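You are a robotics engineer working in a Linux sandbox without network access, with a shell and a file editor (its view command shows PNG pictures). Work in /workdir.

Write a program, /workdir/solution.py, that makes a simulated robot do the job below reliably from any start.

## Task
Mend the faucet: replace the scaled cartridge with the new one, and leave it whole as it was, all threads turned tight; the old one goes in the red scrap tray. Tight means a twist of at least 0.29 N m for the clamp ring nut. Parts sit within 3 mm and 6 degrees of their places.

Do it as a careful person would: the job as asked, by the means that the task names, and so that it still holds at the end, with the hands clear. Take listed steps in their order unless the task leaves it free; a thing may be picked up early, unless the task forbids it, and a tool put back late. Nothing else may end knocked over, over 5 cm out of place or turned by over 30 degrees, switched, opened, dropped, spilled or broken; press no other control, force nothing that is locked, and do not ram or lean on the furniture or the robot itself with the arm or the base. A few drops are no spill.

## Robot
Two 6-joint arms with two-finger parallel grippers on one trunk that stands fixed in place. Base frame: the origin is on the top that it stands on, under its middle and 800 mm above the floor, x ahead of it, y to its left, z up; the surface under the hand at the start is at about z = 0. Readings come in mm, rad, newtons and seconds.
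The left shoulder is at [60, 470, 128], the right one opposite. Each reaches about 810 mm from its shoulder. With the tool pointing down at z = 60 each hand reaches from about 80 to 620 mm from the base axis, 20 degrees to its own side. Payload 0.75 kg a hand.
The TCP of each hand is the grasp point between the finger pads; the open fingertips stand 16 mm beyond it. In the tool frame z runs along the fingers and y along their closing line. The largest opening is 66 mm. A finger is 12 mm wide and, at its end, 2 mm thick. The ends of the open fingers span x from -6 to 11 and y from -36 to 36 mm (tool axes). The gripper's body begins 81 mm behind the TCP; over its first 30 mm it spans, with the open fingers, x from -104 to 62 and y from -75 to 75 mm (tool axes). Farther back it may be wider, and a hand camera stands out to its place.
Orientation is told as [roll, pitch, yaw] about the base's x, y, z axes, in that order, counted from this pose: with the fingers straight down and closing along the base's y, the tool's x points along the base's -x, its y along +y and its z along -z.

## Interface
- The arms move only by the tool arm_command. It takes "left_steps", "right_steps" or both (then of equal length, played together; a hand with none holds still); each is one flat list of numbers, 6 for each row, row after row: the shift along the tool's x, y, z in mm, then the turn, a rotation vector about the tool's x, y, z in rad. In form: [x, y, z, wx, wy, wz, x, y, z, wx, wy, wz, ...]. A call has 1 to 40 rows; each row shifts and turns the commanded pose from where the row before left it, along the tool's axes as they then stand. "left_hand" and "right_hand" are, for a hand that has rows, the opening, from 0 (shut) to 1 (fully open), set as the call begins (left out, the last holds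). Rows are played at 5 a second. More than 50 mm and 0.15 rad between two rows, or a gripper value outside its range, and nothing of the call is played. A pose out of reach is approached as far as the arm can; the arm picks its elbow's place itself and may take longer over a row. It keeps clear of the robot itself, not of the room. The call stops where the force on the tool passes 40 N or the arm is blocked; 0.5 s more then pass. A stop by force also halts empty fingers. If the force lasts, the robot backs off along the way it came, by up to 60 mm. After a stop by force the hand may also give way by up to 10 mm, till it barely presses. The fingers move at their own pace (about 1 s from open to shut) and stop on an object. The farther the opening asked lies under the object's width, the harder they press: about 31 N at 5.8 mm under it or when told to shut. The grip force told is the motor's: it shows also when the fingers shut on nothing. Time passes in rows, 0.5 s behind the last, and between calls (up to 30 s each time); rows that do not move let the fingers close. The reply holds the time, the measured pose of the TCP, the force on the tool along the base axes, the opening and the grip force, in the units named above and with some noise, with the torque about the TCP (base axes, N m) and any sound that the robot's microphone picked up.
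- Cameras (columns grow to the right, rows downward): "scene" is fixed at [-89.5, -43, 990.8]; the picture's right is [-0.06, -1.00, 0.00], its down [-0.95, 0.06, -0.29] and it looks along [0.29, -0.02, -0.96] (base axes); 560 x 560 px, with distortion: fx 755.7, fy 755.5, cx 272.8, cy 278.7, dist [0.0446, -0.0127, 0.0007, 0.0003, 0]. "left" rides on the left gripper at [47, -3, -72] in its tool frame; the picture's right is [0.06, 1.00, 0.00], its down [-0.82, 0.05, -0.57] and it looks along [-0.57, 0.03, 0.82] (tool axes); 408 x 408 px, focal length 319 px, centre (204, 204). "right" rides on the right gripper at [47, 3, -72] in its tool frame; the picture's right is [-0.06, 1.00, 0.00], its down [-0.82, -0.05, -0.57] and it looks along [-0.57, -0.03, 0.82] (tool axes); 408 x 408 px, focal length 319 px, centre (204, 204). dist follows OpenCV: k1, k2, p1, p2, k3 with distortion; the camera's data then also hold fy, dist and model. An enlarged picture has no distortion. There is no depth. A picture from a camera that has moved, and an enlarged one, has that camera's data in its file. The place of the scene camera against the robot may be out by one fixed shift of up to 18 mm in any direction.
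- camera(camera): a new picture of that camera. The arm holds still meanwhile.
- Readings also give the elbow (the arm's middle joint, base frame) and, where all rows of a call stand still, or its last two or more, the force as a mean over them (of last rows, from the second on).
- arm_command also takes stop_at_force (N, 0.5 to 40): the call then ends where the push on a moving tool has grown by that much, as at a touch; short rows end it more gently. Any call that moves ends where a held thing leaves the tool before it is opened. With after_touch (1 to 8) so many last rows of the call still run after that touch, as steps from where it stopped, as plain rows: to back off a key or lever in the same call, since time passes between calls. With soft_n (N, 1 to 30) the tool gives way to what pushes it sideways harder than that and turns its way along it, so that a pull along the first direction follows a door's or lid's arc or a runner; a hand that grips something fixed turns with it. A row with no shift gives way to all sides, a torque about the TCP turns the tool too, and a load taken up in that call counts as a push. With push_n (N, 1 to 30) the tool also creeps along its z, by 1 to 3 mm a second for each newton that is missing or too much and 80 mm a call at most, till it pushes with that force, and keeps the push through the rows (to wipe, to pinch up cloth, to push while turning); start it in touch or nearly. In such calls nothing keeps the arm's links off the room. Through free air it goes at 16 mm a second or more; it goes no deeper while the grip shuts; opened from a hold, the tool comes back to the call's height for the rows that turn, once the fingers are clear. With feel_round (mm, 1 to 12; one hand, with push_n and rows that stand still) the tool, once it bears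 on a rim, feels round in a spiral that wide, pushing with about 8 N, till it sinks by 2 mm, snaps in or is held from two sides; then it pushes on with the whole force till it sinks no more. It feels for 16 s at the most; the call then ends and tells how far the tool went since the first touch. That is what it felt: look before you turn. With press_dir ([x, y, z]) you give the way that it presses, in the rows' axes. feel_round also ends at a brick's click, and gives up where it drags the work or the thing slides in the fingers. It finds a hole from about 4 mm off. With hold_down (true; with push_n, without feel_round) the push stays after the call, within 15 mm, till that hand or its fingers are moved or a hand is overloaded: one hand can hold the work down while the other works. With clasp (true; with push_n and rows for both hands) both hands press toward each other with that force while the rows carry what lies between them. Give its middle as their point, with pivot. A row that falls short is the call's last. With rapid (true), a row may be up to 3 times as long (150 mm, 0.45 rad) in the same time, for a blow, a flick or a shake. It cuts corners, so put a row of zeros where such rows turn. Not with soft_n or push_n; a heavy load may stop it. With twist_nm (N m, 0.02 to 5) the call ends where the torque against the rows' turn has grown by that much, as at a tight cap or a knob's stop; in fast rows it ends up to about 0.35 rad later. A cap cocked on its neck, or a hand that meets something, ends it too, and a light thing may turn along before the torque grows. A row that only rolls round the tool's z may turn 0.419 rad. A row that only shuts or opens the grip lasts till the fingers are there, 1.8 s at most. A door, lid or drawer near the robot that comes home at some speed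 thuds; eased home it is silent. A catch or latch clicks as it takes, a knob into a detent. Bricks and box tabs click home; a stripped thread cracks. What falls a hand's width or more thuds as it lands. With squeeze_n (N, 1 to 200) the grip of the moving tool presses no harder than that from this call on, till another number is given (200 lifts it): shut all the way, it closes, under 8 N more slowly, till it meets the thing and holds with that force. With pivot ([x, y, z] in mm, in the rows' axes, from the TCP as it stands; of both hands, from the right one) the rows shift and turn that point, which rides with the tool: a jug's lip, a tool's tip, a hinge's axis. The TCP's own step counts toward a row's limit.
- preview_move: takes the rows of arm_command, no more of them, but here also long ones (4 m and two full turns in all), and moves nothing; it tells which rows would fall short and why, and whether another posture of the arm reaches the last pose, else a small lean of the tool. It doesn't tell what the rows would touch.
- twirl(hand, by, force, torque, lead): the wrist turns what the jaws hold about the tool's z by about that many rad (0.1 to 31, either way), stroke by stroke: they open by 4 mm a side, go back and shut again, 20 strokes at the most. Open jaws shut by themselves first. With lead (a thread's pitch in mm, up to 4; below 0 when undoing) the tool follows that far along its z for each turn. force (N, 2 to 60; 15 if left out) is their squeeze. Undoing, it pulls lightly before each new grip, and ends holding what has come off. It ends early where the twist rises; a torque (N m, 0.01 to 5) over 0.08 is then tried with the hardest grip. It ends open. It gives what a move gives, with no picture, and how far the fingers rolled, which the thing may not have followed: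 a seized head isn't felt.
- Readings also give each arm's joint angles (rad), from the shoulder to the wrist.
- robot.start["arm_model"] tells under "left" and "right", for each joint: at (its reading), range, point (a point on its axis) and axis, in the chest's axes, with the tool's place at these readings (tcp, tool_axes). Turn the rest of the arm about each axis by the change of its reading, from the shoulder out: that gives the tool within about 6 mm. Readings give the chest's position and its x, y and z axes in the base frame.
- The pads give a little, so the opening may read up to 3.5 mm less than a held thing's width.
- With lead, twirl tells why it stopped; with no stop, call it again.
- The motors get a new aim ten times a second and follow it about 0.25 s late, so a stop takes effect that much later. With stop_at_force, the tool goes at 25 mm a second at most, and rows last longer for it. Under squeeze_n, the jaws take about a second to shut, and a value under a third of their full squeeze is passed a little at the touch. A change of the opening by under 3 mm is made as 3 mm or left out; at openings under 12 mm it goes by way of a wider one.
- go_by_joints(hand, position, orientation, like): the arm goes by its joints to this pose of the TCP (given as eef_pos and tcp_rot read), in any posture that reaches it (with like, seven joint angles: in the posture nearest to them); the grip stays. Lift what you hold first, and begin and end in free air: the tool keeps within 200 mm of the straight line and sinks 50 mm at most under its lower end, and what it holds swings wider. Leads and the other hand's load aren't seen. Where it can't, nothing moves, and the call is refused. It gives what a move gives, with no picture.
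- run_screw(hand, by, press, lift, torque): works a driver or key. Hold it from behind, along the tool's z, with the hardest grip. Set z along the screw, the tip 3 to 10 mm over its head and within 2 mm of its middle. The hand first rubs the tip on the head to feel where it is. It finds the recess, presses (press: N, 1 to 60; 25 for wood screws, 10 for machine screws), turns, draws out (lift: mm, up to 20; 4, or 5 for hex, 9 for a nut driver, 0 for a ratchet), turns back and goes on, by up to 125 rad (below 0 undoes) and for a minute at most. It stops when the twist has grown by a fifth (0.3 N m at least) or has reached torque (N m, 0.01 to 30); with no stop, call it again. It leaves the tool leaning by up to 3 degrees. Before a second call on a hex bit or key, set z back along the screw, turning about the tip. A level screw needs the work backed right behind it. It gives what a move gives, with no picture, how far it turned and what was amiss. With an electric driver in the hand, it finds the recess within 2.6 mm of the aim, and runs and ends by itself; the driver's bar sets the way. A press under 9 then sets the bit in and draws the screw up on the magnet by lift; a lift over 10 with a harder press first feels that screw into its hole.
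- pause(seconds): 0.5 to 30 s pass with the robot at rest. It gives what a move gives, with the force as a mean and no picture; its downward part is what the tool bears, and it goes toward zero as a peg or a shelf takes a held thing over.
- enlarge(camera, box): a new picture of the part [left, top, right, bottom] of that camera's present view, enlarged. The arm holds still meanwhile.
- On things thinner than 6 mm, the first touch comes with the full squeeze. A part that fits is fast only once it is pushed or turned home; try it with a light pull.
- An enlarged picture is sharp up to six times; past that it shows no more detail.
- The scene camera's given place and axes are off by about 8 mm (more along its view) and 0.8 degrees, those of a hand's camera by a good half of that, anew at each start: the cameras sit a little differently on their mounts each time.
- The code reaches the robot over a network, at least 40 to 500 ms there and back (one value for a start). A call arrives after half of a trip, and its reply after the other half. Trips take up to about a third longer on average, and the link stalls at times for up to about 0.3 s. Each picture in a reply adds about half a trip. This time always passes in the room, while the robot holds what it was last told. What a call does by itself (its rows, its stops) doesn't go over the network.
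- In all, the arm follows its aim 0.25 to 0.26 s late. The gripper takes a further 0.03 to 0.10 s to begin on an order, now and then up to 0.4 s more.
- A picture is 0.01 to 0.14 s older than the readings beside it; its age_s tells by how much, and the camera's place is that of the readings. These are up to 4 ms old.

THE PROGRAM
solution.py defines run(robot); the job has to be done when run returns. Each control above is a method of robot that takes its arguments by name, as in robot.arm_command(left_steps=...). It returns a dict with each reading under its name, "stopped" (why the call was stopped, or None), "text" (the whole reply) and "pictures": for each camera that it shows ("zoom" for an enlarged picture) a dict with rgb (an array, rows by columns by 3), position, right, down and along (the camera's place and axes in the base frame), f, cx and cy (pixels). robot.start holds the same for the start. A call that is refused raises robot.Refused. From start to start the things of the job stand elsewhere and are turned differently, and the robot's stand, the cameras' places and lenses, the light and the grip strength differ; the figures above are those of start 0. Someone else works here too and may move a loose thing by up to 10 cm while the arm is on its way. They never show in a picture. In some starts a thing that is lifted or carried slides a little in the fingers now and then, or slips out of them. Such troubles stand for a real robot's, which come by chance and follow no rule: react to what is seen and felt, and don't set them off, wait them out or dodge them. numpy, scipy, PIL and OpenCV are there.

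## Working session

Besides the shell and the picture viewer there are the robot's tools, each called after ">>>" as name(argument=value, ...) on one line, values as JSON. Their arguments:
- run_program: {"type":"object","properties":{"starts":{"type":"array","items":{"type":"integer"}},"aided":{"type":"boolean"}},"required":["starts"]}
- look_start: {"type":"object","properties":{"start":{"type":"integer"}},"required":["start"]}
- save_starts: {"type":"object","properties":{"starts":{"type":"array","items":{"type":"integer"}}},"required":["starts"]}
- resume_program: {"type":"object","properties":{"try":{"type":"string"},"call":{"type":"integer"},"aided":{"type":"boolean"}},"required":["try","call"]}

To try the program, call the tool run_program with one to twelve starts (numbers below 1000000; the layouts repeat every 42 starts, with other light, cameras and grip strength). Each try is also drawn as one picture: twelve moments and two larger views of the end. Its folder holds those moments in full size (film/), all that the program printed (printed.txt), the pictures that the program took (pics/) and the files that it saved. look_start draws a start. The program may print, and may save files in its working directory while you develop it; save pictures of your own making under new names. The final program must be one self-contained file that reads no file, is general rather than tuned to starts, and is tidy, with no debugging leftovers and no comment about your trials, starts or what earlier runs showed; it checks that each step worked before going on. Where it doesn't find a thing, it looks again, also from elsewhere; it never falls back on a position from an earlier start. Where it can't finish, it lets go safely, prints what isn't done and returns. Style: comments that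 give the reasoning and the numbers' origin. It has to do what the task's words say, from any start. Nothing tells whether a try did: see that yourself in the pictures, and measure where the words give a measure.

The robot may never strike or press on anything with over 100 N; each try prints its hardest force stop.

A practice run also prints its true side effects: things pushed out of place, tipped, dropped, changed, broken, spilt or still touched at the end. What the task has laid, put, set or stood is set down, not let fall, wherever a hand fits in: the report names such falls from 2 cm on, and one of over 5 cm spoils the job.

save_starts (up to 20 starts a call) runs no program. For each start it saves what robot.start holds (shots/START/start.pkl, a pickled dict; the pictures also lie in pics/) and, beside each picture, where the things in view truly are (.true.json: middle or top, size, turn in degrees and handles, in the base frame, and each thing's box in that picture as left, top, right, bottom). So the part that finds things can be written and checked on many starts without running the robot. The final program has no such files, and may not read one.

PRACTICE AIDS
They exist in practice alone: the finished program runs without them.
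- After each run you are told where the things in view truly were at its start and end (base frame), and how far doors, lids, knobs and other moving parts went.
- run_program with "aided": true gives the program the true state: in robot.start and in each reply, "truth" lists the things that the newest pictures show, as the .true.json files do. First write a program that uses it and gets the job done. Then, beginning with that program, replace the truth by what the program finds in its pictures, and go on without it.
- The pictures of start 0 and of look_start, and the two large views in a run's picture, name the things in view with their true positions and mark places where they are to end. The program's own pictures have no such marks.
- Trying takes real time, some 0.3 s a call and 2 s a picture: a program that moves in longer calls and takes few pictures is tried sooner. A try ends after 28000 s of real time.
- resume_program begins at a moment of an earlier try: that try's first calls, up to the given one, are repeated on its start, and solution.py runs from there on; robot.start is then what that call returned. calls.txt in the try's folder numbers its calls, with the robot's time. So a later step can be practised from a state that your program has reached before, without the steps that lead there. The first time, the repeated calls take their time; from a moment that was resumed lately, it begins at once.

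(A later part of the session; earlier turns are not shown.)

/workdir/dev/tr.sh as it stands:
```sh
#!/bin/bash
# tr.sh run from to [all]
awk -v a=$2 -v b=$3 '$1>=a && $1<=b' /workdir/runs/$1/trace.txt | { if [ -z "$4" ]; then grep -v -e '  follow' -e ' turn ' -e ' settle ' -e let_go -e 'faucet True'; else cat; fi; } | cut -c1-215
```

>>> run_program(starts=[85,86,88,89,92,93,95,96,104,114,118,120], aided=true)

```text
start 85: the program ran to its end; ended at 626 s after 246 calls; force stops 0; side effects: mt scaled was dropped, not set down; picture: runs/031_start85/film.png
truly, at the start (base frame, mm): new cartridge middle [154.0, 287.0, 46.0], turned 20.0 degrees; dome cover middle [200.0, 50.0, 102.0], turned -90.0 degrees; faucet handle middle [200.0, 16.0, 136.0], turned -90.0 degrees; scrap top [300.0, -180.0, 13.0], turned -90.0 degrees; faucet body middle [200.0, 22.0, 52.0], turned -90.0 degrees; blue work board middle [240.0, 40.0, 13.0], turned -90.0 degrees; faucet leaflet middle [483.0, 40.0, 133.0], turned -90.0 degrees; red scrap tray middle [300.0, -180.0, 23.0], turned -90.0 degrees; measuring jug middle [470.0, 370.0, 73.0], turned 140.0 degrees; glass cleaner spray trigger middle [463.0, 515.0, 225.0], turned to -0.0 degrees (shut 0.0, open 20.0); new toilet roll middle [510.0, -270.0, 57.0], turned 0.0 degrees; glass cleaner spray middle [500.0, 515.0, 135.0], turned 0.0 degrees; mug middle [300.0, 570.0, 48.0], turned 0.0 degrees
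truly, at the end (base frame, mm): new cartridge middle [198.0, 63.0, 131.0], turned 118.0 degrees; clamp ring nut middle [300.0, 43.0, 33.0], turned -70.0 degrees; dome cover middle [285.0, 92.0, 27.0], turned -92.0 degrees; faucet handle middle [386.0, -88.0, 18.0], turned -80.0 degrees; scaled cartridge middle [296.0, 39.0, 32.0], turned 151.0 degrees; scrap top [300.0, -180.0, 13.0], turned -90.0 degrees; glass cleaner spray trigger middle [463.0, 515.0, 225.0], turned to -0.0 degrees (shut 0.0, open 20.0); mug middle [300.0, 570.0, 48.0], turned 0.0 degrees; cleaning check card middle [230.0, -440.0, 0.0], turned -88.0 degrees; check stamp middle [400.0, -360.0, 35.0], turned -90.0 degrees; measuring jug middle [470.0, 370.0, 73.0], turned 140.0 degrees; glass cleaner spray middle [500.0, 515.0, 135.0], turned 0.0 degrees; ink pad middle [414.0, -525.0, 7.0], turned 0.0 degrees; bathroom cleaner spray middle [460.0, 635.0, 135.0], turned 0.0 degrees; red scrap tray middle [300.0, -180.0, 23.0], turned -90.0 degrees; new toilet roll middle [510.0, -270.0, 57.0], turned 0.0 degrees
truly, parts that move: glass cleaner spray trigger turns from 0 (shut) to 20 (open) degrees: -0 at the start, -0 to -0 on the way, -0 at the end; bathroom cleaner spray trigger turns from 0 (shut) to 20 (open) degrees: -0 at the start, -0 to -0 on the way, -0 at the end; wall soap dispenser push pad slides from 0 (shut) to 12 (open) mm: -0 at the start, -0 to -0 on the way, -0 at the end; ink pad lid turns from 0 (shut) to 180 (open) degrees: 180 at the start, 180 to 180 on the way, 180 at the end

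start 86: the program ran to its end; ended at 650 s after 256 calls; force stops 0; side effects: none; picture: runs/031_start86/film.png
truly, at the start (base frame, mm): new cartridge middle [238.0, 282.0, 46.0], turned 109.0 degrees; dome cover middle [200.0, 50.0, 102.0], turned -90.0 degrees; faucet handle middle [200.0, 16.0, 136.0], turned -90.0 degrees; scrap top [300.0, -180.0, 13.0], turned -90.0 degrees; measuring jug middle [470.0, 370.0, 73.0], turned 140.0 degrees; faucet body middle [200.0, 22.0, 52.0], turned -90.0 degrees; faucet leaflet middle [483.0, 40.0, 133.0], turned -90.0 degrees; blue work board middle [240.0, 40.0, 13.0], turned -90.0 degrees; glass cleaner spray middle [500.0, 515.0, 135.0], turned 0.0 degrees; red scrap tray middle [300.0, -180.0, 23.0], turned -90.0 degrees; new toilet roll middle [510.0, -270.0, 57.0], turned 0.0 degrees; check stamp middle [400.0, -360.0, 35.0], turned -90.0 degrees
truly, at the end (base frame, mm): new cartridge middle [213.0, 143.0, 46.0], turned 46.0 degrees; clamp ring nut middle [276.0, 86.0, 20.0], turned -55.0 degrees; dome cover middle [338.0, 86.0, 27.0], turned -69.0 degrees; faucet handle middle [281.0, -15.0, 17.0], turned -95.0 degrees; scaled cartridge middle [188.0, 68.0, 114.0], turned -92.0 degrees; scrap top [300.0, -180.0, 13.0], turned -90.0 degrees; cleaning check card middle [230.0, -440.0, 0.0], turned -88.0 degrees; check stamp middle [400.0, -360.0, 35.0], turned -90.0 degrees; measuring jug middle [470.0, 370.0, 73.0], turned 140.0 degrees; glass cleaner spray middle [500.0, 515.0, 135.0], turned 0.0 degrees; ink pad middle [414.0, -525.0, 7.0], turned 0.0 degrees; red scrap tray middle [300.0, -180.0, 23.0], turned -90.0 degrees; new toilet roll middle [510.0, -270.0, 57.0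], turned 0.0 degrees
truly, parts that move: ink pad lid turns from 0 (shut) to 180 (open) degrees: 180 at the start, 180 to 180 on the way, 180 at the end

start 88: the program ran to its end; ended at 668 s after 265 calls; force stops 0; side effects: mt scaled was dropped, not set down; picture: runs/031_start88/film.png
truly, at the start (base frame, mm): new cartridge middle [137.0, 108.0, 46.0], turned 108.0 degrees; dome cover middle [200.0, 0.0, 102.0], turned -90.0 degrees; faucet handle middle [200.0, -34.0, 136.0], turned -90.0 degrees; scrap top [300.0, -230.0, 13.0], turned -90.0 degrees; red scrap tray middle [300.0, -230.0, 23.0], turned -90.0 degrees; faucet body middle [200.0, -28.0, 52.0], turned -90.0 degrees; blue work board middle [240.0, -10.0, 13.0], turned -90.0 degrees; faucet leaflet middle [483.0, -10.0, 133.0], turned -90.0 degrees; new toilet roll middle [510.0, -320.0, 57.0], turned 0.0 degrees; check stamp middle [400.0, -410.0, 35.0], turned -90.0 degrees; measuring jug middle [470.0, 320.0, 73.0], turned 140.0 degrees; cleaning check card middle [230.0, -490.0, 0.0], turned -88.0 degrees
truly, at the end (base frame, mm): new cartridge middle [200.0, 0.0, 106.0], turned 0.0 degrees; clamp ring nut middle [205.0, 88.0, 20.0], turned 34.0 degrees; dome cover middle [228.0, 161.0, 27.0], turned -91.0 degrees; faucet handle middle [297.0, -57.0, 19.0], turned -110.0 degrees; scaled cartridge middle [265.0, -66.0, 28.0], turned 178.0 degrees; scrap top [300.0, -230.0, 13.0], turned -90.0 degrees; glass cleaner spray trigger middle [463.0, 465.0, 225.0], turned to -0.0 degrees (shut 0.0, open 20.0); bathroom cleaner spray trigger middle [423.0, 585.0, 225.0], turned to -0.0 degrees (shut 0.0, open 20.0); mug middle [300.0, 520.0, 48.0], turned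 0.0 degrees; cleaning check card middle [230.0, -490.0, 0.0], turned -88.0 degrees; check stamp middle [400.0, -410.0, 35.0], turned -90.0 degrees; glass cleaner spray middle [500.0, 465.0, 135.0], turned 0.0 degrees; bathroom cleaner spray middle [460.0, 585.0, 135.0], turned 0.0 degrees; measuring jug middle [470.0, 320.0, 73.0], turned 140.0 degrees; red scrap tray middle [300.0, -230.0, 23.0], turned -90.0 degrees; new toilet roll middle [510.0, -320.0, 57.0], turned 0.0 degrees
truly, parts that move: bathroom cleaner spray trigger turns from 0 (shut) to 20 (open) degrees: -0 at the start, -0 to -0 on the way, -0 at the end; glass cleaner spray trigger turns from 0 (shut) to 20 (open) degrees: -0 at the start, -0 to -0 on the way, -0 at the end; ink pad lid turns from 0 (shut) to 180 (open) degrees: 180 at the start, 180 to 180 on the way, 180 at the end

start 89: the program ran to its end; ended at 685 s after 289 calls; force stops 0; side effects: none; picture: runs/031_start89/film.png
truly, at the start (base frame, mm): new cartridge middle [230.0, 191.0, 46.0], turned -106.0 degrees; dome cover middle [250.0, 0.0, 102.0], turned -90.0 degrees; faucet handle middle [250.0, -34.0, 136.0], turned -90.0 degrees; scrap top [350.0, -230.0, 13.0], turned -90.0 degrees; faucet body middle [250.0, -28.0, 52.0], turned -90.0 degrees; red scrap tray middle [350.0, -230.0, 23.0], turned -90.0 degrees; blue work board middle [290.0, -10.0, 13.0], turned -90.0 degrees; faucet leaflet middle [533.0, -10.0, 133.0], turned -90.0 degrees; measuring jug middle [520.0, 320.0, 73.0], turned 140.0 degrees; new toilet roll middle [560.0, -320.0, 57.0], turned 0.0 degrees; glass cleaner spray middle [550.0, 465.0, 135.0], turned 0.0 degrees
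truly, at the end (base frame, mm): new cartridge middle [210.0, 100.0, 25.0], turned -159.0 degrees; clamp ring nut middle [266.0, 112.0, 20.0], turned 25.0 degrees; dome cover middle [287.0, 162.0, 27.0], turned 52.0 degrees; faucet handle middle [317.0, -49.0, 21.0], turned -95.0 degrees; scaled cartridge middle [250.0, 0.0, 98.0], turned -89.0 degrees; scrap top [350.0, -230.0, 13.0], turned -90.0 degrees; mug middle [350.0, 520.0, 48.0], turned 0.0 degrees; cleaning check card middle [280.0, -490.0, 0.0], turned -88.0 degrees; check stamp middle [450.0, -410.0, 35.0], turned -90.0 degrees; red scrap tray middle [350.0, -230.0, 23.0], turned -90.0 degrees; bathroom cleaner spray middle [510.0, 585.0, 135.0], turned 0.0 degrees; glass cleaner spray middle [550.0, 465.0, 135.0], turned 0.0 degrees; measuring jug middle [520.0, 320.0, 73.0], turned 140.0 degrees; new toilet roll middle [560.0, -320.0, 57.0], turned 0.0 degrees; sponge middle [320.0, 720.0, 16.0]
truly, parts that move: ink pad lid turns from 0 (shut) to 180 (open) degrees: 180 at the start, 180 to 180 on the way, 180 at the end

start 92: the program ran to its end; ended at 696 s after 255 calls; force stops 0; side effects: mt scaled was dropped, not set down; picture: runs/031_start92/film.png
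truly, at the start (base frame, mm): new cartridge middle [179.0, 168.0, 46.0], turned 49.0 degrees; dome cover middle [200.0, 50.0, 102.0], turned -90.0 degrees; faucet handle middle [200.0, 16.0, 136.0], turned -90.0 degrees; scrap top [300.0, -180.0, 13.0], turned -90.0 degrees; faucet body middle [200.0, 22.0, 52.0], turned -90.0 degrees; red scrap tray middle [300.0, -180.0, 23.0], turned -90.0 degrees; blue work board middle [240.0, 40.0, 13.0], turned -90.0 degrees; faucet leaflet middle [483.0, 40.0, 133.0], turned -90.0 degrees; measuring jug middle [470.0, 370.0, 73.0], turned 140.0 degrees; new toilet roll middle [510.0, -270.0, 57.0], turned 0.0 degrees; check stamp middle [400.0, -360.0, 35.0], turned -90.0 degrees
truly, at the end (base frame, mm): new cartridge middle [186.0, 143.0, 46.0], turned 39.0 degrees; clamp ring nut middle [259.0, 58.0, 30.0], turned -59.0 degrees; dome cover middle [261.0, 136.0, 27.0], turned -105.0 degrees; faucet handle middle [276.0, -9.0, 19.0], turned -108.0 degrees; scaled cartridge middle [378.0, 15.0, 38.0], turned -18.0 degrees; scrap top [300.0, -180.0, 13.0], turned -90.0 degrees; cleaning check card middle [230.0, -440.0, 0.0], turned -88.0 degrees; check stamp middle [400.0, -360.0, 35.0], turned -90.0 degrees; ink pad middle [414.0, -525.0, 7.0], turned 0.0 degrees; night light middle [575.0, -460.0, 163.0], turned -90.0 degrees; red scrap tray middle [300.0, -180.0, 23.0], turned -90.0 degrees; ink pad lid middle [485.0, -525.0, 2.0], turned to 180.0 degrees (shut 0.0, open 180.0); new toilet roll middle [510.0, -270.0, 57.0], turned 0.0 degrees
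truly, parts that move: ink pad lid turns from 0 (shut) to 180 (open) degrees: 180 at the start, 180 to 180 on the way, 180 at the end

start 93: the program ran to its end; ended at 684 s after 283 calls; force stops 0; side effects: none; picture: runs/031_start93/film.png
truly, at the start (base frame, mm): new cartridge middle [159.0, 211.0, 46.0], turned -167.0 degrees; dome cover middle [250.0, 50.0, 102.0], turned -90.0 degrees; faucet handle middle [250.0, 16.0, 136.0], turned -90.0 degrees; scrap top [350.0, -180.0, 13.0], turned -90.0 degrees; faucet body middle [250.0, 22.0, 52.0], turned -90.0 degrees; blue work board middle [290.0, 40.0, 13.0], turned -90.0 degrees; red scrap tray middle [350.0, -180.0, 23.0], turned -90.0 degrees; faucet leaflet middle [533.0, 40.0, 133.0], turned -90.0 degrees; measuring jug middle [520.0, 370.0, 73.0], turned 140.0 degrees; new toilet roll middle [560.0, -270.0, 57.0], turned 0.0 degrees; check stamp middle [450.0, -360.0, 35.0], turned -90.0 degrees
truly, at the end (base frame, mm): new cartridge middle [261.0, 172.0, 46.0], turned -166.0 degrees; clamp ring nut middle [295.0, 146.0, 20.0], turned 71.0 degrees; dome cover middle [338.0, 176.0, 27.0], turned -8.0 degrees; faucet handle middle [326.0, -23.0, 17.0], turned -114.0 degrees; scaled cartridge middle [287.0, -37.0, 60.0], turned -89.0 degrees; scrap top [350.0, -180.0, 13.0], turned -90.0 degrees; cleaning check card middle [280.0, -440.0, 0.0], turned -88.0 degrees; mug middle [350.0, 570.0, 48.0], turned 0.0 degrees; check stamp middle [450.0, -360.0, 35.0], turned -90.0 degrees; measuring jug middle [520.0, 370.0, 73.0], turned 140.0 degrees; ink pad middle [464.0, -525.0, 7.0], turned 0.0 degrees; glass cleaner spray middle [550.0, 515.0, 135.0], turned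 0.0 degrees; bathroom cleaner spray middle [510.0, 635.0, 135.0], turned 0.0 degrees; red scrap tray middle [350.0, -180.0, 23.0], turned -90.0 degrees; new toilet roll middle [560.0, -270.0, 57.0], turned 0.0 degrees; sponge middle [320.0, 770.0, 16.0]
truly, parts that move: ink pad lid turns from 0 (shut) to 180 (open) degrees: 180 at the start, 180 to 180 on the way, 180 at the end

start 95: the program ran to its end; ended at 593 s after 246 calls; force stops 0; side effects: mt scaled was dropped, not set down; picture: runs/031_start95/film.png
truly, at the start (base frame, mm): new cartridge middle [340.0, 166.0, 46.0], turned 139.0 degrees; dome cover middle [250.0, 100.0, 102.0], turned -90.0 degrees; faucet handle middle [250.0, 66.0, 136.0], turned -90.0 degrees; scrap top [350.0, -130.0, 13.0], turned -90.0 degrees; faucet body middle [250.0, 72.0, 52.0], turned -90.0 degrees; red scrap tray middle [350.0, -130.0, 23.0], turned -90.0 degrees; blue work board middle [290.0, 90.0, 13.0], turned -90.0 degrees; faucet leaflet middle [533.0, 90.0, 133.0], turned -90.0 degrees; measuring jug middle [520.0, 420.0, 73.0], turned 140.0 degrees; new toilet roll middle [560.0, -220.0, 57.0], turned 0.0 degrees; cleaning check card middle [280.0, -390.0, 0.0], turned -88.0 degrees
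truly, at the end (base frame, mm): new cartridge middle [322.0, 158.0, 46.0], turned 163.0 degrees; clamp ring nut middle [252.0, 197.0, 20.0], turned -53.0 degrees; dome cover middle [186.0, 336.0, 27.0], turned 82.0 degrees; faucet handle middle [349.0, 34.0, 23.0], turned -98.0 degrees; scaled cartridge middle [352.0, 108.0, 26.0], turned -56.0 degrees; scrap top [350.0, -130.0, 13.0], turned -90.0 degrees; cleaning check card middle [280.0, -390.0, 0.0], turned -88.0 degrees; check stamp middle [450.0, -310.0, 35.0], turned -90.0 degrees; measuring jug middle [520.0, 420.0, 73.0], turned 140.0 degrees; ink pad middle [464.0, -475.0, 7.0], turned 0.0 degrees; night light middle [625.0, -410.0, 163.0], turned -90.0 degrees; ink pad lid middle [535.0, -475.0, 2.0], turned to 180.0 degrees (shut 0.0, open 180.0); red scrap tray middle [350.0, -130.0, 23.0], turned -90.0 degrees; faucet body middle [250.0, 72.0, 52.0], turned -89.0 degrees; new toilet roll middle [560.0, -220.0, 57.0], turned 0.0 degrees; blue work board middle [290.0, 90.0, 13.0], turned -90.0 degrees
truly, parts that move: ink pad lid turns from 0 (shut) to 180 (open) degrees: 180 at the start, 180 to 180 on the way, 180 at the end; glass cleaner spray trigger turns from 0 (shut) to 20 (open) degrees: -0 at the start, -0 to -0 on the way, -0 at the end; bathroom cleaner spray trigger turns from 0 (shut) to 20 (open) degrees: -0 at the start, -0 to -0 on the way, -0 at the end

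start 96: the program ran to its end; ended at 359 s after 139 calls; force stops 2, the hardest at 40 N; side effects: mt scaled is still touched; mt dome is still touched; picture: runs/031_start96/film.png
truly, at the start (base frame, mm): new cartridge middle [225.0, 257.0, 46.0], turned 92.0 degrees; dome cover middle [200.0, 50.0, 102.0], turned -90.0 degrees; faucet handle middle [200.0, 16.0, 136.0], turned -90.0 degrees; scrap top [300.0, -180.0, 13.0], turned -90.0 degrees; faucet body middle [200.0, 22.0, 52.0], turned -90.0 degrees; faucet leaflet middle [483.0, 40.0, 133.0], turned -90.0 degrees; blue work board middle [240.0, 40.0, 13.0], turned -90.0 degrees; red scrap tray middle [300.0, -180.0, 23.0], turned -90.0 degrees; measuring jug middle [470.0, 370.0, 73.0], turned 140.0 degrees; glass cleaner spray trigger middle [463.0, 515.0, 225.0], turned to -0.0 degrees (shut 0.0, open 20.0); new toilet roll middle [510.0, -270.0, 57.0], turned 0.0 degrees; glass cleaner spray middle [500.0, 515.0, 135.0], turned 0.0 degrees
truly, at the end (base frame, mm): new cartridge middle [225.0, 256.0, 46.0], turned 92.0 degrees; clamp ring nut middle [187.0, 36.0, 109.0], turned -86.0 degrees; dome cover middle [133.0, 356.0, 19.0], turned -161.0 degrees; faucet handle middle [297.0, -14.0, 23.0], turned -90.0 degrees; scaled cartridge middle [187.0, 34.0, 109.0], turned -87.0 degrees; scrap top [300.0, -181.0, 13.0], turned -90.0 degrees; faucet body middle [188.0, 14.0, 60.0], turned -86.0 degrees; blue work board middle [240.0, 39.0, 13.0], turned -90.0 degrees; glass cleaner spray trigger middle [463.0, 515.0, 225.0], turned to -0.0 degrees (shut 0.0, open 20.0); red scrap tray middle [300.0, -181.0, 23.0], turned -90.0 degrees; mug middle [300.0, 570.0, 48.0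], turned 0.0 degrees; faucet leaflet middle [483.0, 40.0, 133.0], turned -90.0 degrees; measuring jug middle [470.0, 370.0, 73.0], turned 140.0 degrees; glass cleaner spray middle [500.0, 515.0, 135.0], turned 0.0 degrees; bathroom cleaner spray middle [460.0, 635.0, 135.0], turned 0.0 degrees
truly, parts that move: glass cleaner spray trigger turns from 0 (shut) to 20 (open) degrees: -0 at the start, -0 to -0 on the way, -0 at the end; ink pad lid turns from 0 (shut) to 180 (open) degrees: 180 at the start, 180 to 180 on the way, 180 at the end
 2043, in run
    try: _run(REC)
         ~~~~^^^^^
  File "solution.py", line 2108, in drop_run
    for arm in job.arms: job.park(arm)
                         ~~~~~~~~^^^^^
  File "solution.py", line 1254, in park
    self.go(arm, inv(arm.model.bench()) @ aside)
    ~~~~~~~^^^^^^^^^^^^^^^^^^^^^^^^^^^^^^^^^^^^^
  File "solution.py", line 1357, in go
    arm.follow(path)
    ~~~~~~~~~~^^^^^^
  File "solution.py", line 1961, in g
    r = f(self, *a, **k)
  File "solution.py", line 1056, in follow
    self.play(aims + aims[-1:] * 2)
    ~~~~~~~~~^^^^^^^^^^^^^^^^^^^^^^
  File "solution.py", line 1047, in play
    raise Mishap("the %s arm was stopped: %s" % (self.side, reply["stopped"]))
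<run_path>.Mishap: the right arm was stopped: stopped in row 8 (right hand): the force on the tool passed its limit at 40 N (the readings are from after the stop); the commanded pose is now the measured one

start 104: the program ran to its end; ended at 626 s after 266 calls; force stops 0; side effects: none; picture: runs/031_start104/film.png
truly, at the start (base frame, mm): new cartridge middle [181.0, 283.0, 46.0], turned 33.0 degrees; dome cover middle [250.0, 50.0, 102.0], turned -90.0 degrees; faucet handle middle [250.0, 16.0, 136.0], turned -90.0 degrees; scrap top [350.0, -180.0, 13.0], turned -90.0 degrees; faucet body middle [250.0, 22.0, 52.0], turned -90.0 degrees; blue work board middle [290.0, 40.0, 13.0], turned -90.0 degrees; red scrap tray middle [350.0, -180.0, 23.0], turned -90.0 degrees; faucet leaflet middle [533.0, 40.0, 133.0], turned -90.0 degrees; measuring jug middle [520.0, 370.0, 73.0], turned 140.0 degrees; new toilet roll middle [560.0, -270.0, 57.0], turned 0.0 degrees; check stamp middle [450.0, -360.0, 35.0], turned -90.0 degrees
truly, at the end (base frame, mm): new cartridge middle [319.0, 110.0, 27.0], turned 173.0 degrees; clamp ring nut middle [250.0, 149.0, 20.0], turned -52.0 degrees; dome cover middle [237.0, 214.0, 27.0], turned -88.0 degrees; faucet handle middle [347.0, -20.0, 23.0], turned -90.0 degrees; scaled cartridge middle [282.0, -26.0, 60.0], turned -89.0 degrees; scrap top [350.0, -180.0, 13.0], turned -90.0 degrees; cleaning check card middle [280.0, -440.0, 0.0], turned -88.0 degrees; check stamp middle [450.0, -360.0, 35.0], turned -90.0 degrees; ink pad middle [464.0, -525.0, 7.0], turned 0.0 degrees; red scrap tray middle [350.0, -180.0, 23.0], turned -90.0 degrees; night light middle [625.0, -460.0, 163.0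], turned -90.0 degrees; ink pad lid middle [535.0, -525.0, 2.0], turned to 180.0 degrees (shut 0.0, open 180.0); new toilet roll middle [560.0, -270.0, 57.0], turned 0.0 degrees
truly, parts that move: ink pad lid turns from 0 (shut) to 180 (open) degrees: 180 at the start, 180 to 180 on the way, 180 at the end

start 114: the program ran to its end; ended at 712 s after 274 calls; force stops 0; side effects: mt nut is still touched; picture: runs/031_start114/film.png
truly, at the start (base frame, mm): new cartridge middle [263.0, 45.0, 46.0], turned -13.0 degrees; dome cover middle [250.0, -50.0, 102.0], turned -90.0 degrees; faucet handle middle [250.0, -84.0, 136.0], turned -90.0 degrees; scrap top [350.0, -280.0, 13.0], turned -90.0 degrees; bathroom cleaner spray trigger middle [473.0, 535.0, 225.0], turned to -0.0 degrees (shut 0.0, open 20.0); glass cleaner spray trigger middle [513.0, 415.0, 225.0], turned to -0.0 degrees (shut 0.0, open 20.0); wall soap dispenser push pad middle [556.0, 640.0, 262.0], slid to -0.0 (shut 0.0, open 12.0); bathroom cleaner spray middle [510.0, 535.0, 135.0], turned 0.0 degrees; glass cleaner spray middle [550.0, 415.0, 135.0], turned 0.0 degrees; mug middle [350.0, 470.0, 48.0], turned 0.0 degrees; faucet body middle [250.0, -78.0, 52.0], turned -90.0 degrees; red scrap tray middle [350.0, -280.0, 23.0], turned -90.0 degrees; blue work board middle [290.0, -60.0, 13.0], turned -90.0 degrees; measuring jug middle [520.0, 270.0, 73.0], turned 140.0 degrees; faucet leaflet middle [533.0, -60.0, 133.0], turned -90.0 degrees; sponge middle [320.0, 670.0, 16.0]
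truly, at the end (base frame, mm): new cartridge middle [259.0, 1.0, 60.0], turned -29.0 degrees; clamp ring nut middle [66.0, -35.0, 25.0], turned 163.0 degrees; dome cover middle [71.0, -123.0, 18.0], turned -85.0 degrees; faucet handle middle [351.0, -113.0, 23.0], turned -88.0 degrees; scaled cartridge middle [317.0, -138.0, 27.0], turned -178.0 degrees; scrap top [350.0, -280.0, 13.0], turned -90.0 degrees; bathroom cleaner spray trigger middle [473.0, 535.0, 225.0], turned to -0.0 degrees (shut 0.0, open 20.0); glass cleaner spray trigger middle [513.0, 415.0, 225.0], turned to -0.0 degrees (shut 0.0, open 20.0); mug middle [350.0, 470.0, 48.0], turned 0.0 degrees; cleaning check card middle [280.0, -540.0, 0.0], turned -88.0 degrees; red scrap tray middle [350.0, -280.0, 23.0], turned -90.0 degrees; check stamp middle [450.0, -460.0, 35.0], turned -90.0 degrees; bathroom cleaner spray middle [510.0, 535.0, 135.0], turned 0.0 degrees; glass cleaner spray middle [550.0, 415.0, 135.0], turned 0.0 degrees; wall soap dispenser push pad middle [556.0, 640.0, 262.0], slid to -0.0 (shut 0.0, open 12.0); sponge middle [320.0, 670.0, 16.0]
truly, parts that move: bathroom cleaner spray trigger turns from 0 (shut) to 20 (open) degrees: -0 at the start, -0 to -0 on the way, -0 at the end; glass cleaner spray trigger turns from 0 (shut) to 20 (open) degrees: -0 at the start, -0 to -0 on the way, -0 at the end; wall soap dispenser push pad slides from 0 (shut) to 12 (open) mm: -0 at the start, -0 to -0 on the way, -0 at the end; ink pad lid turns from 0 (shut) to 180 (open) degrees: 180 at the start, 180 to 180 on the way, 180 at the end

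start 118: the program ran to its end; ended at 662 s after 278 calls; force stops 0; side effects: none; picture: runs/031_start118/film.png
truly, at the start (base frame, mm): new cartridge middle [253.0, 144.0, 46.0], turned -159.0 degrees; dome cover middle [250.0, -50.0, 102.0], turned -90.0 degrees; faucet handle middle [250.0, -84.0, 136.0], turned -90.0 degrees; scrap top [350.0, -280.0, 13.0], turned -90.0 degrees; faucet body middle [250.0, -78.0, 52.0], turned -90.0 degrees; blue work board middle [290.0, -60.0, 13.0], turned -90.0 degrees; red scrap tray middle [350.0, -280.0, 23.0], turned -90.0 degrees; faucet leaflet middle [533.0, -60.0, 133.0], turned -90.0 degrees; new toilet roll middle [560.0, -370.0, 57.0], turned 0.0 degrees; check stamp middle [450.0, -460.0, 35.0], turned -90.0 degrees; measuring jug middle [520.0, 270.0, 73.0], turned 140.0 degrees; cleaning check card middle [280.0, -540.0, 0.0], turned -88.0 degrees; glass cleaner spray trigger middle [513.0, 415.0, 225.0], turned to -0.0 degrees (shut 0.0, open 20.0); night light middle [625.0, -560.0, 163.0], turned -90.0 degrees
truly, at the end (base frame, mm): new cartridge middle [242.0, 50.0, 28.0], turned -179.0 degrees; clamp ring nut middle [212.0, -127.0, 49.0], turned 12.0 degrees; dome cover middle [168.0, -154.0, 29.0], turned -39.0 degrees; faucet handle middle [366.0, -134.0, 25.0], turned 148.0 degrees; scaled cartridge middle [250.0, -51.0, 98.0], turned -92.0 degrees; scrap top [350.0, -280.0, 13.0], turned -90.0 degrees; mug middle [350.0, 470.0, 48.0], turned 0.0 degrees; glass cleaner spray trigger middle [513.0, 415.0, 225.0], turned to -0.0 degrees (shut 0.0, open 20.0); cleaning check card middle [280.0, -540.0, 0.0], turned -88.0 degrees; red scrap tray middle [350.0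, -280.0, 23.0], turned -90.0 degrees; check stamp middle [450.0, -460.0, 35.0], turned -90.0 degrees; bathroom cleaner spray middle [510.0, 535.0, 135.0], turned 0.0 degrees; glass cleaner spray middle [550.0, 415.0, 135.0], turned 0.0 degrees; measuring jug middle [520.0, 270.0, 73.0], turned 140.0 degrees; new toilet roll middle [560.0, -370.0, 57.0], turned 0.0 degrees; faucet body middle [250.0, -79.0, 52.0], turned -90.0 degrees
truly, parts that move: glass cleaner spray trigger turns from 0 (shut) to 20 (open) degrees: -0 at the start, -0 to -0 on the way, -0 at the end; ink pad lid turns from 0 (shut) to 180 (open) degrees: 180 at the start, 180 to 180 on the way, 180 at the end

start 120: the program ran to its end; ended at 637 s after 262 calls; force stops 0; side effects: none; picture: runs/031_start120/film.png
truly, at the start (base frame, mm): new cartridge middle [279.0, 251.0, 46.0], turned -40.0 degrees; dome cover middle [250.0, 50.0, 102.0], turned -90.0 degrees; faucet handle middle [250.0, 16.0, 136.0], turned -90.0 degrees; scrap top [350.0, -180.0, 13.0], turned -90.0 degrees; red scrap tray middle [350.0, -180.0, 23.0], turned -90.0 degrees; faucet body middle [250.0, 22.0, 52.0], turned -90.0 degrees; blue work board middle [290.0, 40.0, 13.0], turned -90.0 degrees; faucet leaflet middle [533.0, 40.0, 133.0], turned -90.0 degrees; new toilet roll middle [560.0, -270.0, 57.0], turned 0.0 degrees; measuring jug middle [520.0, 370.0, 73.0], turned 140.0 degrees; check stamp middle [450.0, -360.0, 35.0], turned -90.0 degrees; cleaning check card middle [280.0, -440.0, 0.0], turned -88.0 degrees
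truly, at the end (base frame, mm): new cartridge middle [249.0, 51.0, 106.0], turned -177.0 degrees; clamp ring nut middle [262.0, 168.0, 20.0], turned -138.0 degrees; dome cover middle [216.0, 111.0, 36.0], turned -93.0 degrees; faucet handle middle [374.0, -23.0, 33.0], turned -114.0 degrees; scaled cartridge middle [353.0, -13.0, 37.0], turned -88.0 degrees; scrap top [350.0, -180.0, 13.0], turned -90.0 degrees; cleaning check card middle [280.0, -440.0, 0.0], turned -88.0 degrees; mug middle [350.0, 570.0, 48.0], turned 0.0 degrees; check stamp middle [450.0, -360.0, 35.0], turned -90.0 degrees; measuring jug middle [520.0, 370.0, 73.0], turned 140.0 degrees; ink pad middle [464.0, -525.0, 7.0], turned 0.0 degrees; glass cleaner spray middle [550.0, 515.0, 135.0], turned 0.0 degrees; red scrap tray middle [350.0, -180.0, 23.0], turned -90.0 degrees; new toilet roll middle [560.0, -270.0, 57.0], turned 0.0 degrees; sponge middle [320.0, 770.0, 16.0]
truly, parts that move: ink pad lid turns from 0 (shut) to 180 (open) degrees: 180 at the start, 180 to 180 on the way, 180 at the end
```

```bash
cd /workdir/runs; for p in handle dome clamp scaled new; do echo "-- $p"; for r in 031_*; do grep -E "(DROP|FELL|GONE) $p" $r/trace.txt | sed -E 's/^ *[0-9]+ +[0-9]+ //; s/(cover|ring nut|cartridge) //; s/ +/ /g; s/'$p' //' | tr '\n' ' ' | sed "s/^/${r:9} /"; echo; done; done; grep -h -e MISHAP -e STOPPED 031_*/trace.txt | cut -c1-150; ../dev/tr.sh 031_start96 95 140 all | cut -c1-170
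```

```text
-- handle
104 DROP [ 97.3 -26.6 69.4] b-0 t0 FELL [ 97. -70. 23.] -91.0 1 [9.0, 37.0] 
114 DROP [ 97.6 -28. 66.6] b-0 t0 FELL [ 98. -64. 23.] -90.0 0 [9.0, 36.0] 
118 DROP [ 49.2 -15. 150.8] b-0 t0 FELL [116. -84. 25.] 148.0 123 [1.0, 50.0] 
120 DROP [ 98.3 -26.1 69.5] b0 t0 FELL [122. -73. 32.] -116.0 90 [6.0, 57.0] 
85 DROP [ 37.7 -7.6 149.8] b-0 t0 FELL [ 186. -138. 18.] -80.0 65 [-16.0, 52.0] 
86 DROP [ 74.3 -21.7 113.4] b0 t0 FELL [ 81. -65. 17.] -95.0 16 [-10.0, 44.0] 
88 DROP [ 47.2 -13.8 150.6] b0 t1 FELL [ 95. -58. 19.] -110.0 177 [3.0, 36.0] 
89 DROP [ 49.3 -14.6 149.9] b-0 t0 FELL [ 67. -49. 21.] -95.0 34 [-12.0, 54.0] 
92 DROP [ 37.3 -10.1 150.4] b0 t0 FELL [ 76. -59. 19.] -108.0 177 [3.0, 36.0] 
93 DROP [100.7 -26.7 70.2] b-0 t0 FELL [ 76. -73. 17.] -114.0 16 [-10.0, 44.0] 
95 DROP [ 98.5 -26.7 69.6] b-0 t0 FELL [ 98. -66. 23.] -97.0 0 [9.0, 37.0] 
96 DROP [ 96.3 -26.8 69.3] b-0 t0 FELL [ 97. -63. 23.] -90.0 0 [9.0, 36.0] 
-- dome
104 DROP [ 4.6 77.7 125.6] b-0 t0 FELL [ 7. 76. 35.] -93.0 19 [9.0, 61.0] 
114 DROP [-12.6 -79.5 125.4] b0 t0 FELL [-12. -72. 85.] -91.0 9 [63.0, 107.0] 
118 DROP [-16.4 -91.6 102.4] b0 t0 FELL [-74. -95. 31.] -41.0 161 [1.0, 60.0] 
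120 DROP [-20.3 51.8 150.4] b-0 t0 FELL [-30. 61. 37.] -90.0 23 [6.0, 67.0] 
85 DROP [ 68.5 34.4 128.3] b0 t0 FELL [86. 41. 27.] -91.0 0 [9.0, 45.0] 
86 DROP [ 58.2 29.2 149.6] b-0 t0 FELL [138. 36. 27.] -69.0 180 [9.0, 45.0] 
88 DROP [ 11.9 52.3 149.4] b0 t0 FELL [ 28. 161. 27.] -91.0 0 [9.0, 45.0] 
89 DROP [ 26.9 58.5 149.3] b0 t0 FELL [ 24. 140. 27.] 41.0 180 [9.0, 45.0] 
92 DROP [ 23.4 12. 148.1] b0 t0 FELL [62. 77. 30.] -112.0 164 [3.0, 58.0] 
93 DROP [ 2.2 40. 150.1] b0 t0 FELL [-4. 95. 27.] -42.0 180 [9.0, 45.0] 
95 DROP [ 2.6 53.1 151.1] b0 t0 FELL [-64. 236. 27.] 82.0 180 [9.0, 45.0] 
96 DROP [ 33.8 17.7 150.9] b0 t0 FELL [-67. 305. 20.] -165.0 177 [0.0, 40.0] 
-- clamp
104 DROP [ 1.1 96.6 81.1] b-80 t0 FELL [ 0. 98. 20.] -52.0 0 [9.0, 31.0] 
114 DROP [ -6.7 -39.4 149.4] b-79 t0 FELL [-184. 15. 25.] 164.0 90 [-6.0, 55.0] 
118 DROP [ -5.4 -29.1 149.2] b-79 t0 FELL [-38. -77. 49.] 12.0 126 [19.0, 80.0] 
120 DROP [-12.6 38.2 149.5] b-80 t0 FELL [ 12. 118. 20.] -138.0 0 [9.0, 31.0] 

86 DROP [ 74. 35.5 111.4] b-79 t0 FELL [76. 36. 20.] -55.0 0 [9.0, 31.0] 
88 DROP [ 5.6 37.2 149.6] b-80 t0 FELL [ 5. 88. 20.] 34.0 180 [9.0, 31.0] 
89 DROP [ 21.1 51.2 147.8] b-79 t0 FELL [-18. 124. 35.] 85.0 116 [1.0, 70.0] 
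92 DROP [ 35.8 16.6 148.3] b-79 t0 FELL [59. 8. 30.] -59.0 152 [4.0, 56.0] 
93 DROP [ 0.3 63.9 130.6] b-79 t0 FELL [ -8. 131. 20.] 85.0 180 [9.0, 31.0] 
95 DROP [ 0.6 96.3 81.5] b-81 t0 FELL [ 2. 97. 20.] -53.0 0 [9.0, 31.0] 

-- scaled
104 DROP [ 31.3 -75.4 85.1] b1 t1 FELL [ 32. -76. 60.] -89.0 0 [23.0, 97.0] 
114 DROP [ 6.9 -14.3 107.9] b0 t0 FELL [ 7. -15. 131.] -92.0 0 [94.0, 168.0] 
118 DROP [ -1.4 -2.3 109.2] b1 t0 FELL [ 0. -1. 98.] -92.0 0 [61.0, 135.0] 
120 DROP [ 29.5 -74.8 84.9] b1 t1 FELL [103. -63. 37.] -88.0 72 [5.0, 69.0] 
85 DROP [ 27.3 -64. 127.5] b1 t1 FELL [ 96. -11. 32.] 151.0 82 [5.0, 59.0] 
86 DROP [ -0.7 -1.5 109.3] b1 t0 FELL [-12. 18. 116.] -103.0 61 [77.0, 156.0] 
88 DROP [ 15.6 -37.1 108.1] b-0 t1 FELL [ 65. -66. 28.] 178.0 87 [8.0, 48.0] 
89 DROP [ -1.6 -0.2 109.8] b0 t0 FELL [ 0. 0. 98.] -89.0 0 [61.0, 135.0] 
92 DROP [ 10.5 -24.2 106.9] b-0 t1 FELL [178. -35. 38.] -18.0 65 [3.0, 74.0] 
93 DROP [ 36.2 -86.7 85.1] b1 t1 FELL [ 37. -87. 60.] -89.0 0 [23.0, 97.0] 
95 DROP [ 20.7 -51. 107.3] b1 t1 FELL [102. 8. 26.] -56.0 90 [7.0, 46.0] 

-- new
104 DROP [-17.8 53.5 107.7] b19 t0 FELL [69. 60. 27.] 173.0 90 [4.0, 51.0] 
114 DROP [ 8. 52.1 107.3] b19 t1 FELL [ 9. 51. 60.] -29.0 0 [23.0, 97.0] 
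118 DROP [ 2.2 5.6 111.3] b1 t1 FELL [ -8. 100. 28.] -179.0 90 [2.0, 53.0] 
120 DROP [ -1.5 1.1 108.1] b1 t0 FELL [ -1. 1. 106.] -177.0 3 [68.0, 144.0] 
85 DROP [ -2.1 12.3 126.9] b-5 t0 FELL [ -2. 13. 131.] 118.0 0 [94.0, 168.0] 
86 DROP [12.3 91.9 72.2] b46 t1 FELL [13. 93. 46.] 46.0 0 [9.0, 83.0] 
88 DROP [ 0.3 1. 102.3] b0 t0 FELL [ 0. 0. 106.] 0.0 3 [68.0, 144.0] 
89 DROP [ -5.9 55.9 109.2] b21 t0 FELL [-40. 100. 25.] -159.0 90 [0.0, 51.0] 
92 DROP [-17.2 93.1 62.1] b39 t0 FELL [-14. 93. 46.] 39.0 0 [9.0, 83.0] 
93 FELL [ 11. 122. 46.] -166.0 0 [9.0, 83.0] 
95 DROP [73.5 58.3 36.3] b-107 t1 FELL [72. 58. 46.] 163.0 0 [9.0, 83.0] 

 174   448 STOPPED stopped in row 7 (left hand): the held thing left the tool; the commanded pose is now the measured one
 174   448 MISHAP the clamp ring nut slipped out of the fingers
 260   631 MISHAP the fingers did not close on the new cartridge
 114   285 MISHAP the fingers did not close on the clamp ring nut
 136   324 STOPPED stopped in row 7 (right hand): the force on the tool passed its limit at 40 N (the readings are from after the stop); the commanded
 136   324 MISHAP the right arm was stopped: stopped in row 7 (right hand): the force on the tool passed its limit at 40 N (the readings are from afte
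 137   325 MISHAP no arm can take the new cartridge where it should go
 139   359 STOPPED stopped in row 8 (right hand): the force on the tool passed its limit at 40 N (the readings are from after the stop); the commanded
  98   248   follow 27 miss [-2.3 -0.1  0.6] l [ 59.  379.9 292.9] y-90 l0.2 w66.1 F[ 1.6 -1.8  1.2] M0.1
 101   255   follow 25 miss [-1.5  0.2 -2.1] l [ 38.5  60.1 197.9] y-90 l0.3 w66.1 F[ 1.1 -0.8  2.9] M-0.08
 103   259   follow 12 miss [ 0.3  0.2 -0.1] l [ 40.3 190.1 199.9] y-90 l0.1 w66.1 F[ 2.7 -5.7  1.3] M0.08
 104   259 FELL dome cover [-67. 305.  20.] -165.0 177 [0.0, 40.0]
 105   265   follow 25 miss [-0.3  0.5 -1.6] l [-93.7 289.4  98.4] y36 l0.5 w66.1 F[2.6 0.9 2.7] M-0.08
 107   270   follow 18 miss [-0.   0.4  7.3] l [-88.8 337.5 107.3] y-47 l0.4 w66.1 F[1.1 1.7 3. ] M0.01
 109   275   follow 20 miss [-1.4  0.8  6.3] l [-40.3 338.  106.3] y-133 l0.7 w66.1 F[-0.9 -1.   2.5] M0.02
 111   282   follow 28 miss [ 0.  -1.1  8.1] l [  1.4  -3.9 170.1] y-60 l0.1 w66.1 F[-1.5  7.4 -2.2] M-0.09
 112   282 faucet True (72, 11) [-0.   0.2  0. ] b0 t0 | true c[  0. -29.  52.] b0 t0 (mine c[ -0.  -24.8  50. ])
 114   285   follow 8 miss [-1.5 -0.6  6.3] l [  0.1  -3.3 113.3] y-60 l0.2 w66.1 F[ 1.1 -0.9  2.9] M-0.05
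 114   285 MISHAP the fingers did not close on the clamp ring nut
 116   294   follow 32 miss [-3.5 -0.   7.4] l [ 57.8 380.  299.8] y-90 l0.1 w66.1 F[-0.3 -2.9 -0.3] M0.13
 118   303   follow 36 miss [ 0.7 -0.7 -2.2] r [  0.7 -10.4 186.1] y90 l11.5 w66.1 F[-1.8 -8.7 -1.8] M0.12
 119   303 faucet True (44, 1) [-0.2 -0.6  0. ] b0 t0 | true c[  0. -29.  52.] b0 t0 (mine c[ -0.1 -25.6  50. ])
 121   307   follow 7 miss [-0.4 -0.2 -0.6] r [ -0.5   0.7 133.9] y90 l11.9 w30.1 F[0.9 1.3 2.4] M0.02
 122   308 settle [-0.3 -0.5 -0.4] r [ -0.4   0.4 134.1] y90 l11.8 w30.1 F[-1.9 -6.6 -1.6] M0.03
 123   310 take scaled cartridge True r [ -0.3   1.5 134.3] y90 l12.1 w7.9 F[ 0.7  1.9 -1. ] M0.02 grip 32.9 to [ 101.  -231.3   13. ] b0 t0
 134   320 slide True goal 144.3 r [ -2.    4.1 146.1] y90 l12.7 w7.9 F[ -1.6  -4.8 -29.8] M-0.06
 135   322   follow 4 miss [ -2.7  -6.6 -20.7] r [ -2.8  -5.1 152.7] y90 l9.1 w7.9 F[ -6.8 -20.6 -25.9] M0.09
 136   324 STOPPED stopped in row 7 (right hand): the force on the tool passed its limit at 40 N (the readings are from after the stop); the commanded pose is now the mea
 136   324 MISHAP the right arm was stopped: stopped in row 7 (right hand): the force on the tool passed its limit at 40 N (the readings are from after the stop); the com
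 137   325 MISHAP no arm can take the new cartridge where it should go
 139   359 STOPPED stopped in row 8 (right hand): the force on the tool passed its limit at 40 N (the readings are from after the stop); the commanded pose is now the mea
 139   359 Traceback (most recent call last):
 139   359 cpu 488
```

```bash
cd /workdir; ls; ls dev dev/src; wc -l dev/src/*.py; cat dev/build.py dev/mk.sh
```

```text
dev
pics
runs
shots
solution.py
start0
dev:
a.png
an1.py
an2.py
an3.py
an4.py
an5.py
an6.py
an7.py
an8.py
an9.py
ba.py
base.py
build.py
cal.pkl
cfg.py
common.py
drops.py
dry.py
e1.py
e2.py
e3.py
ed.py
fnd.py
h2.py
harness.py
lg.py
lib.py
m0.png
mk.sh
mont.py
nut.py
o1.txt
o2.txt
plot.py
sh.py
src
summ.py
t1.py
t10.py
t11.py
t12.py
t2.py
t3.py
t4.py
t5.py
t6.py
t7.py
t8.py
t9.py
tr.sh
trk.pkl
v.py
vis0.py
x.py

dev/src:
10_geom.py
20_picture.py
30_board.py
35_things.py
40_model.py
50_arm.py
55_workplace.py
60_job.py
  101 dev/src/10_geom.py
  143 dev/src/20_picture.py
  178 dev/src/30_board.py
  281 dev/src/35_things.py
  214 dev/src/40_model.py
  245 dev/src/50_arm.py
  399 dev/src/55_workplace.py
  356 dev/src/60_job.py
 1917 total
import sys,glob
src=''.join(open(f).read() for f in sorted(glob.glob('/workdir/dev/src/*.py')))
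open('/workdir/dev/lib.py','w').write(src)
if len(sys.argv)>1: src+='\n'+''.join(open(f).read()+'\n' for f in sys.argv[1:])
open('/workdir/solution.py','w').write(src.rstrip()+'\n')
#!/bin/bash
# mk.sh [run checkpoint [stop]] : build with harness
cd /workdir
echo "" > dev/cfg.py
if [ -n "$1" ] && [ "$1" != "-" ]; then echo "FROM=('$1','$2')" >> dev/cfg.py; python3 - <<P
import sys,pickle; sys.path.insert(0,'dev'); import lib
print('resume at call', pickle.load(open('runs/$1/ck_$2.pkl','rb'))[0])
P
fi
if [ -n "$3" ]; then echo "STOP_AT='$3'" >> dev/cfg.py; fi
python3 dev/build.py dev/h2.py dev/cfg.py && python3 -c "import solution" && date
```

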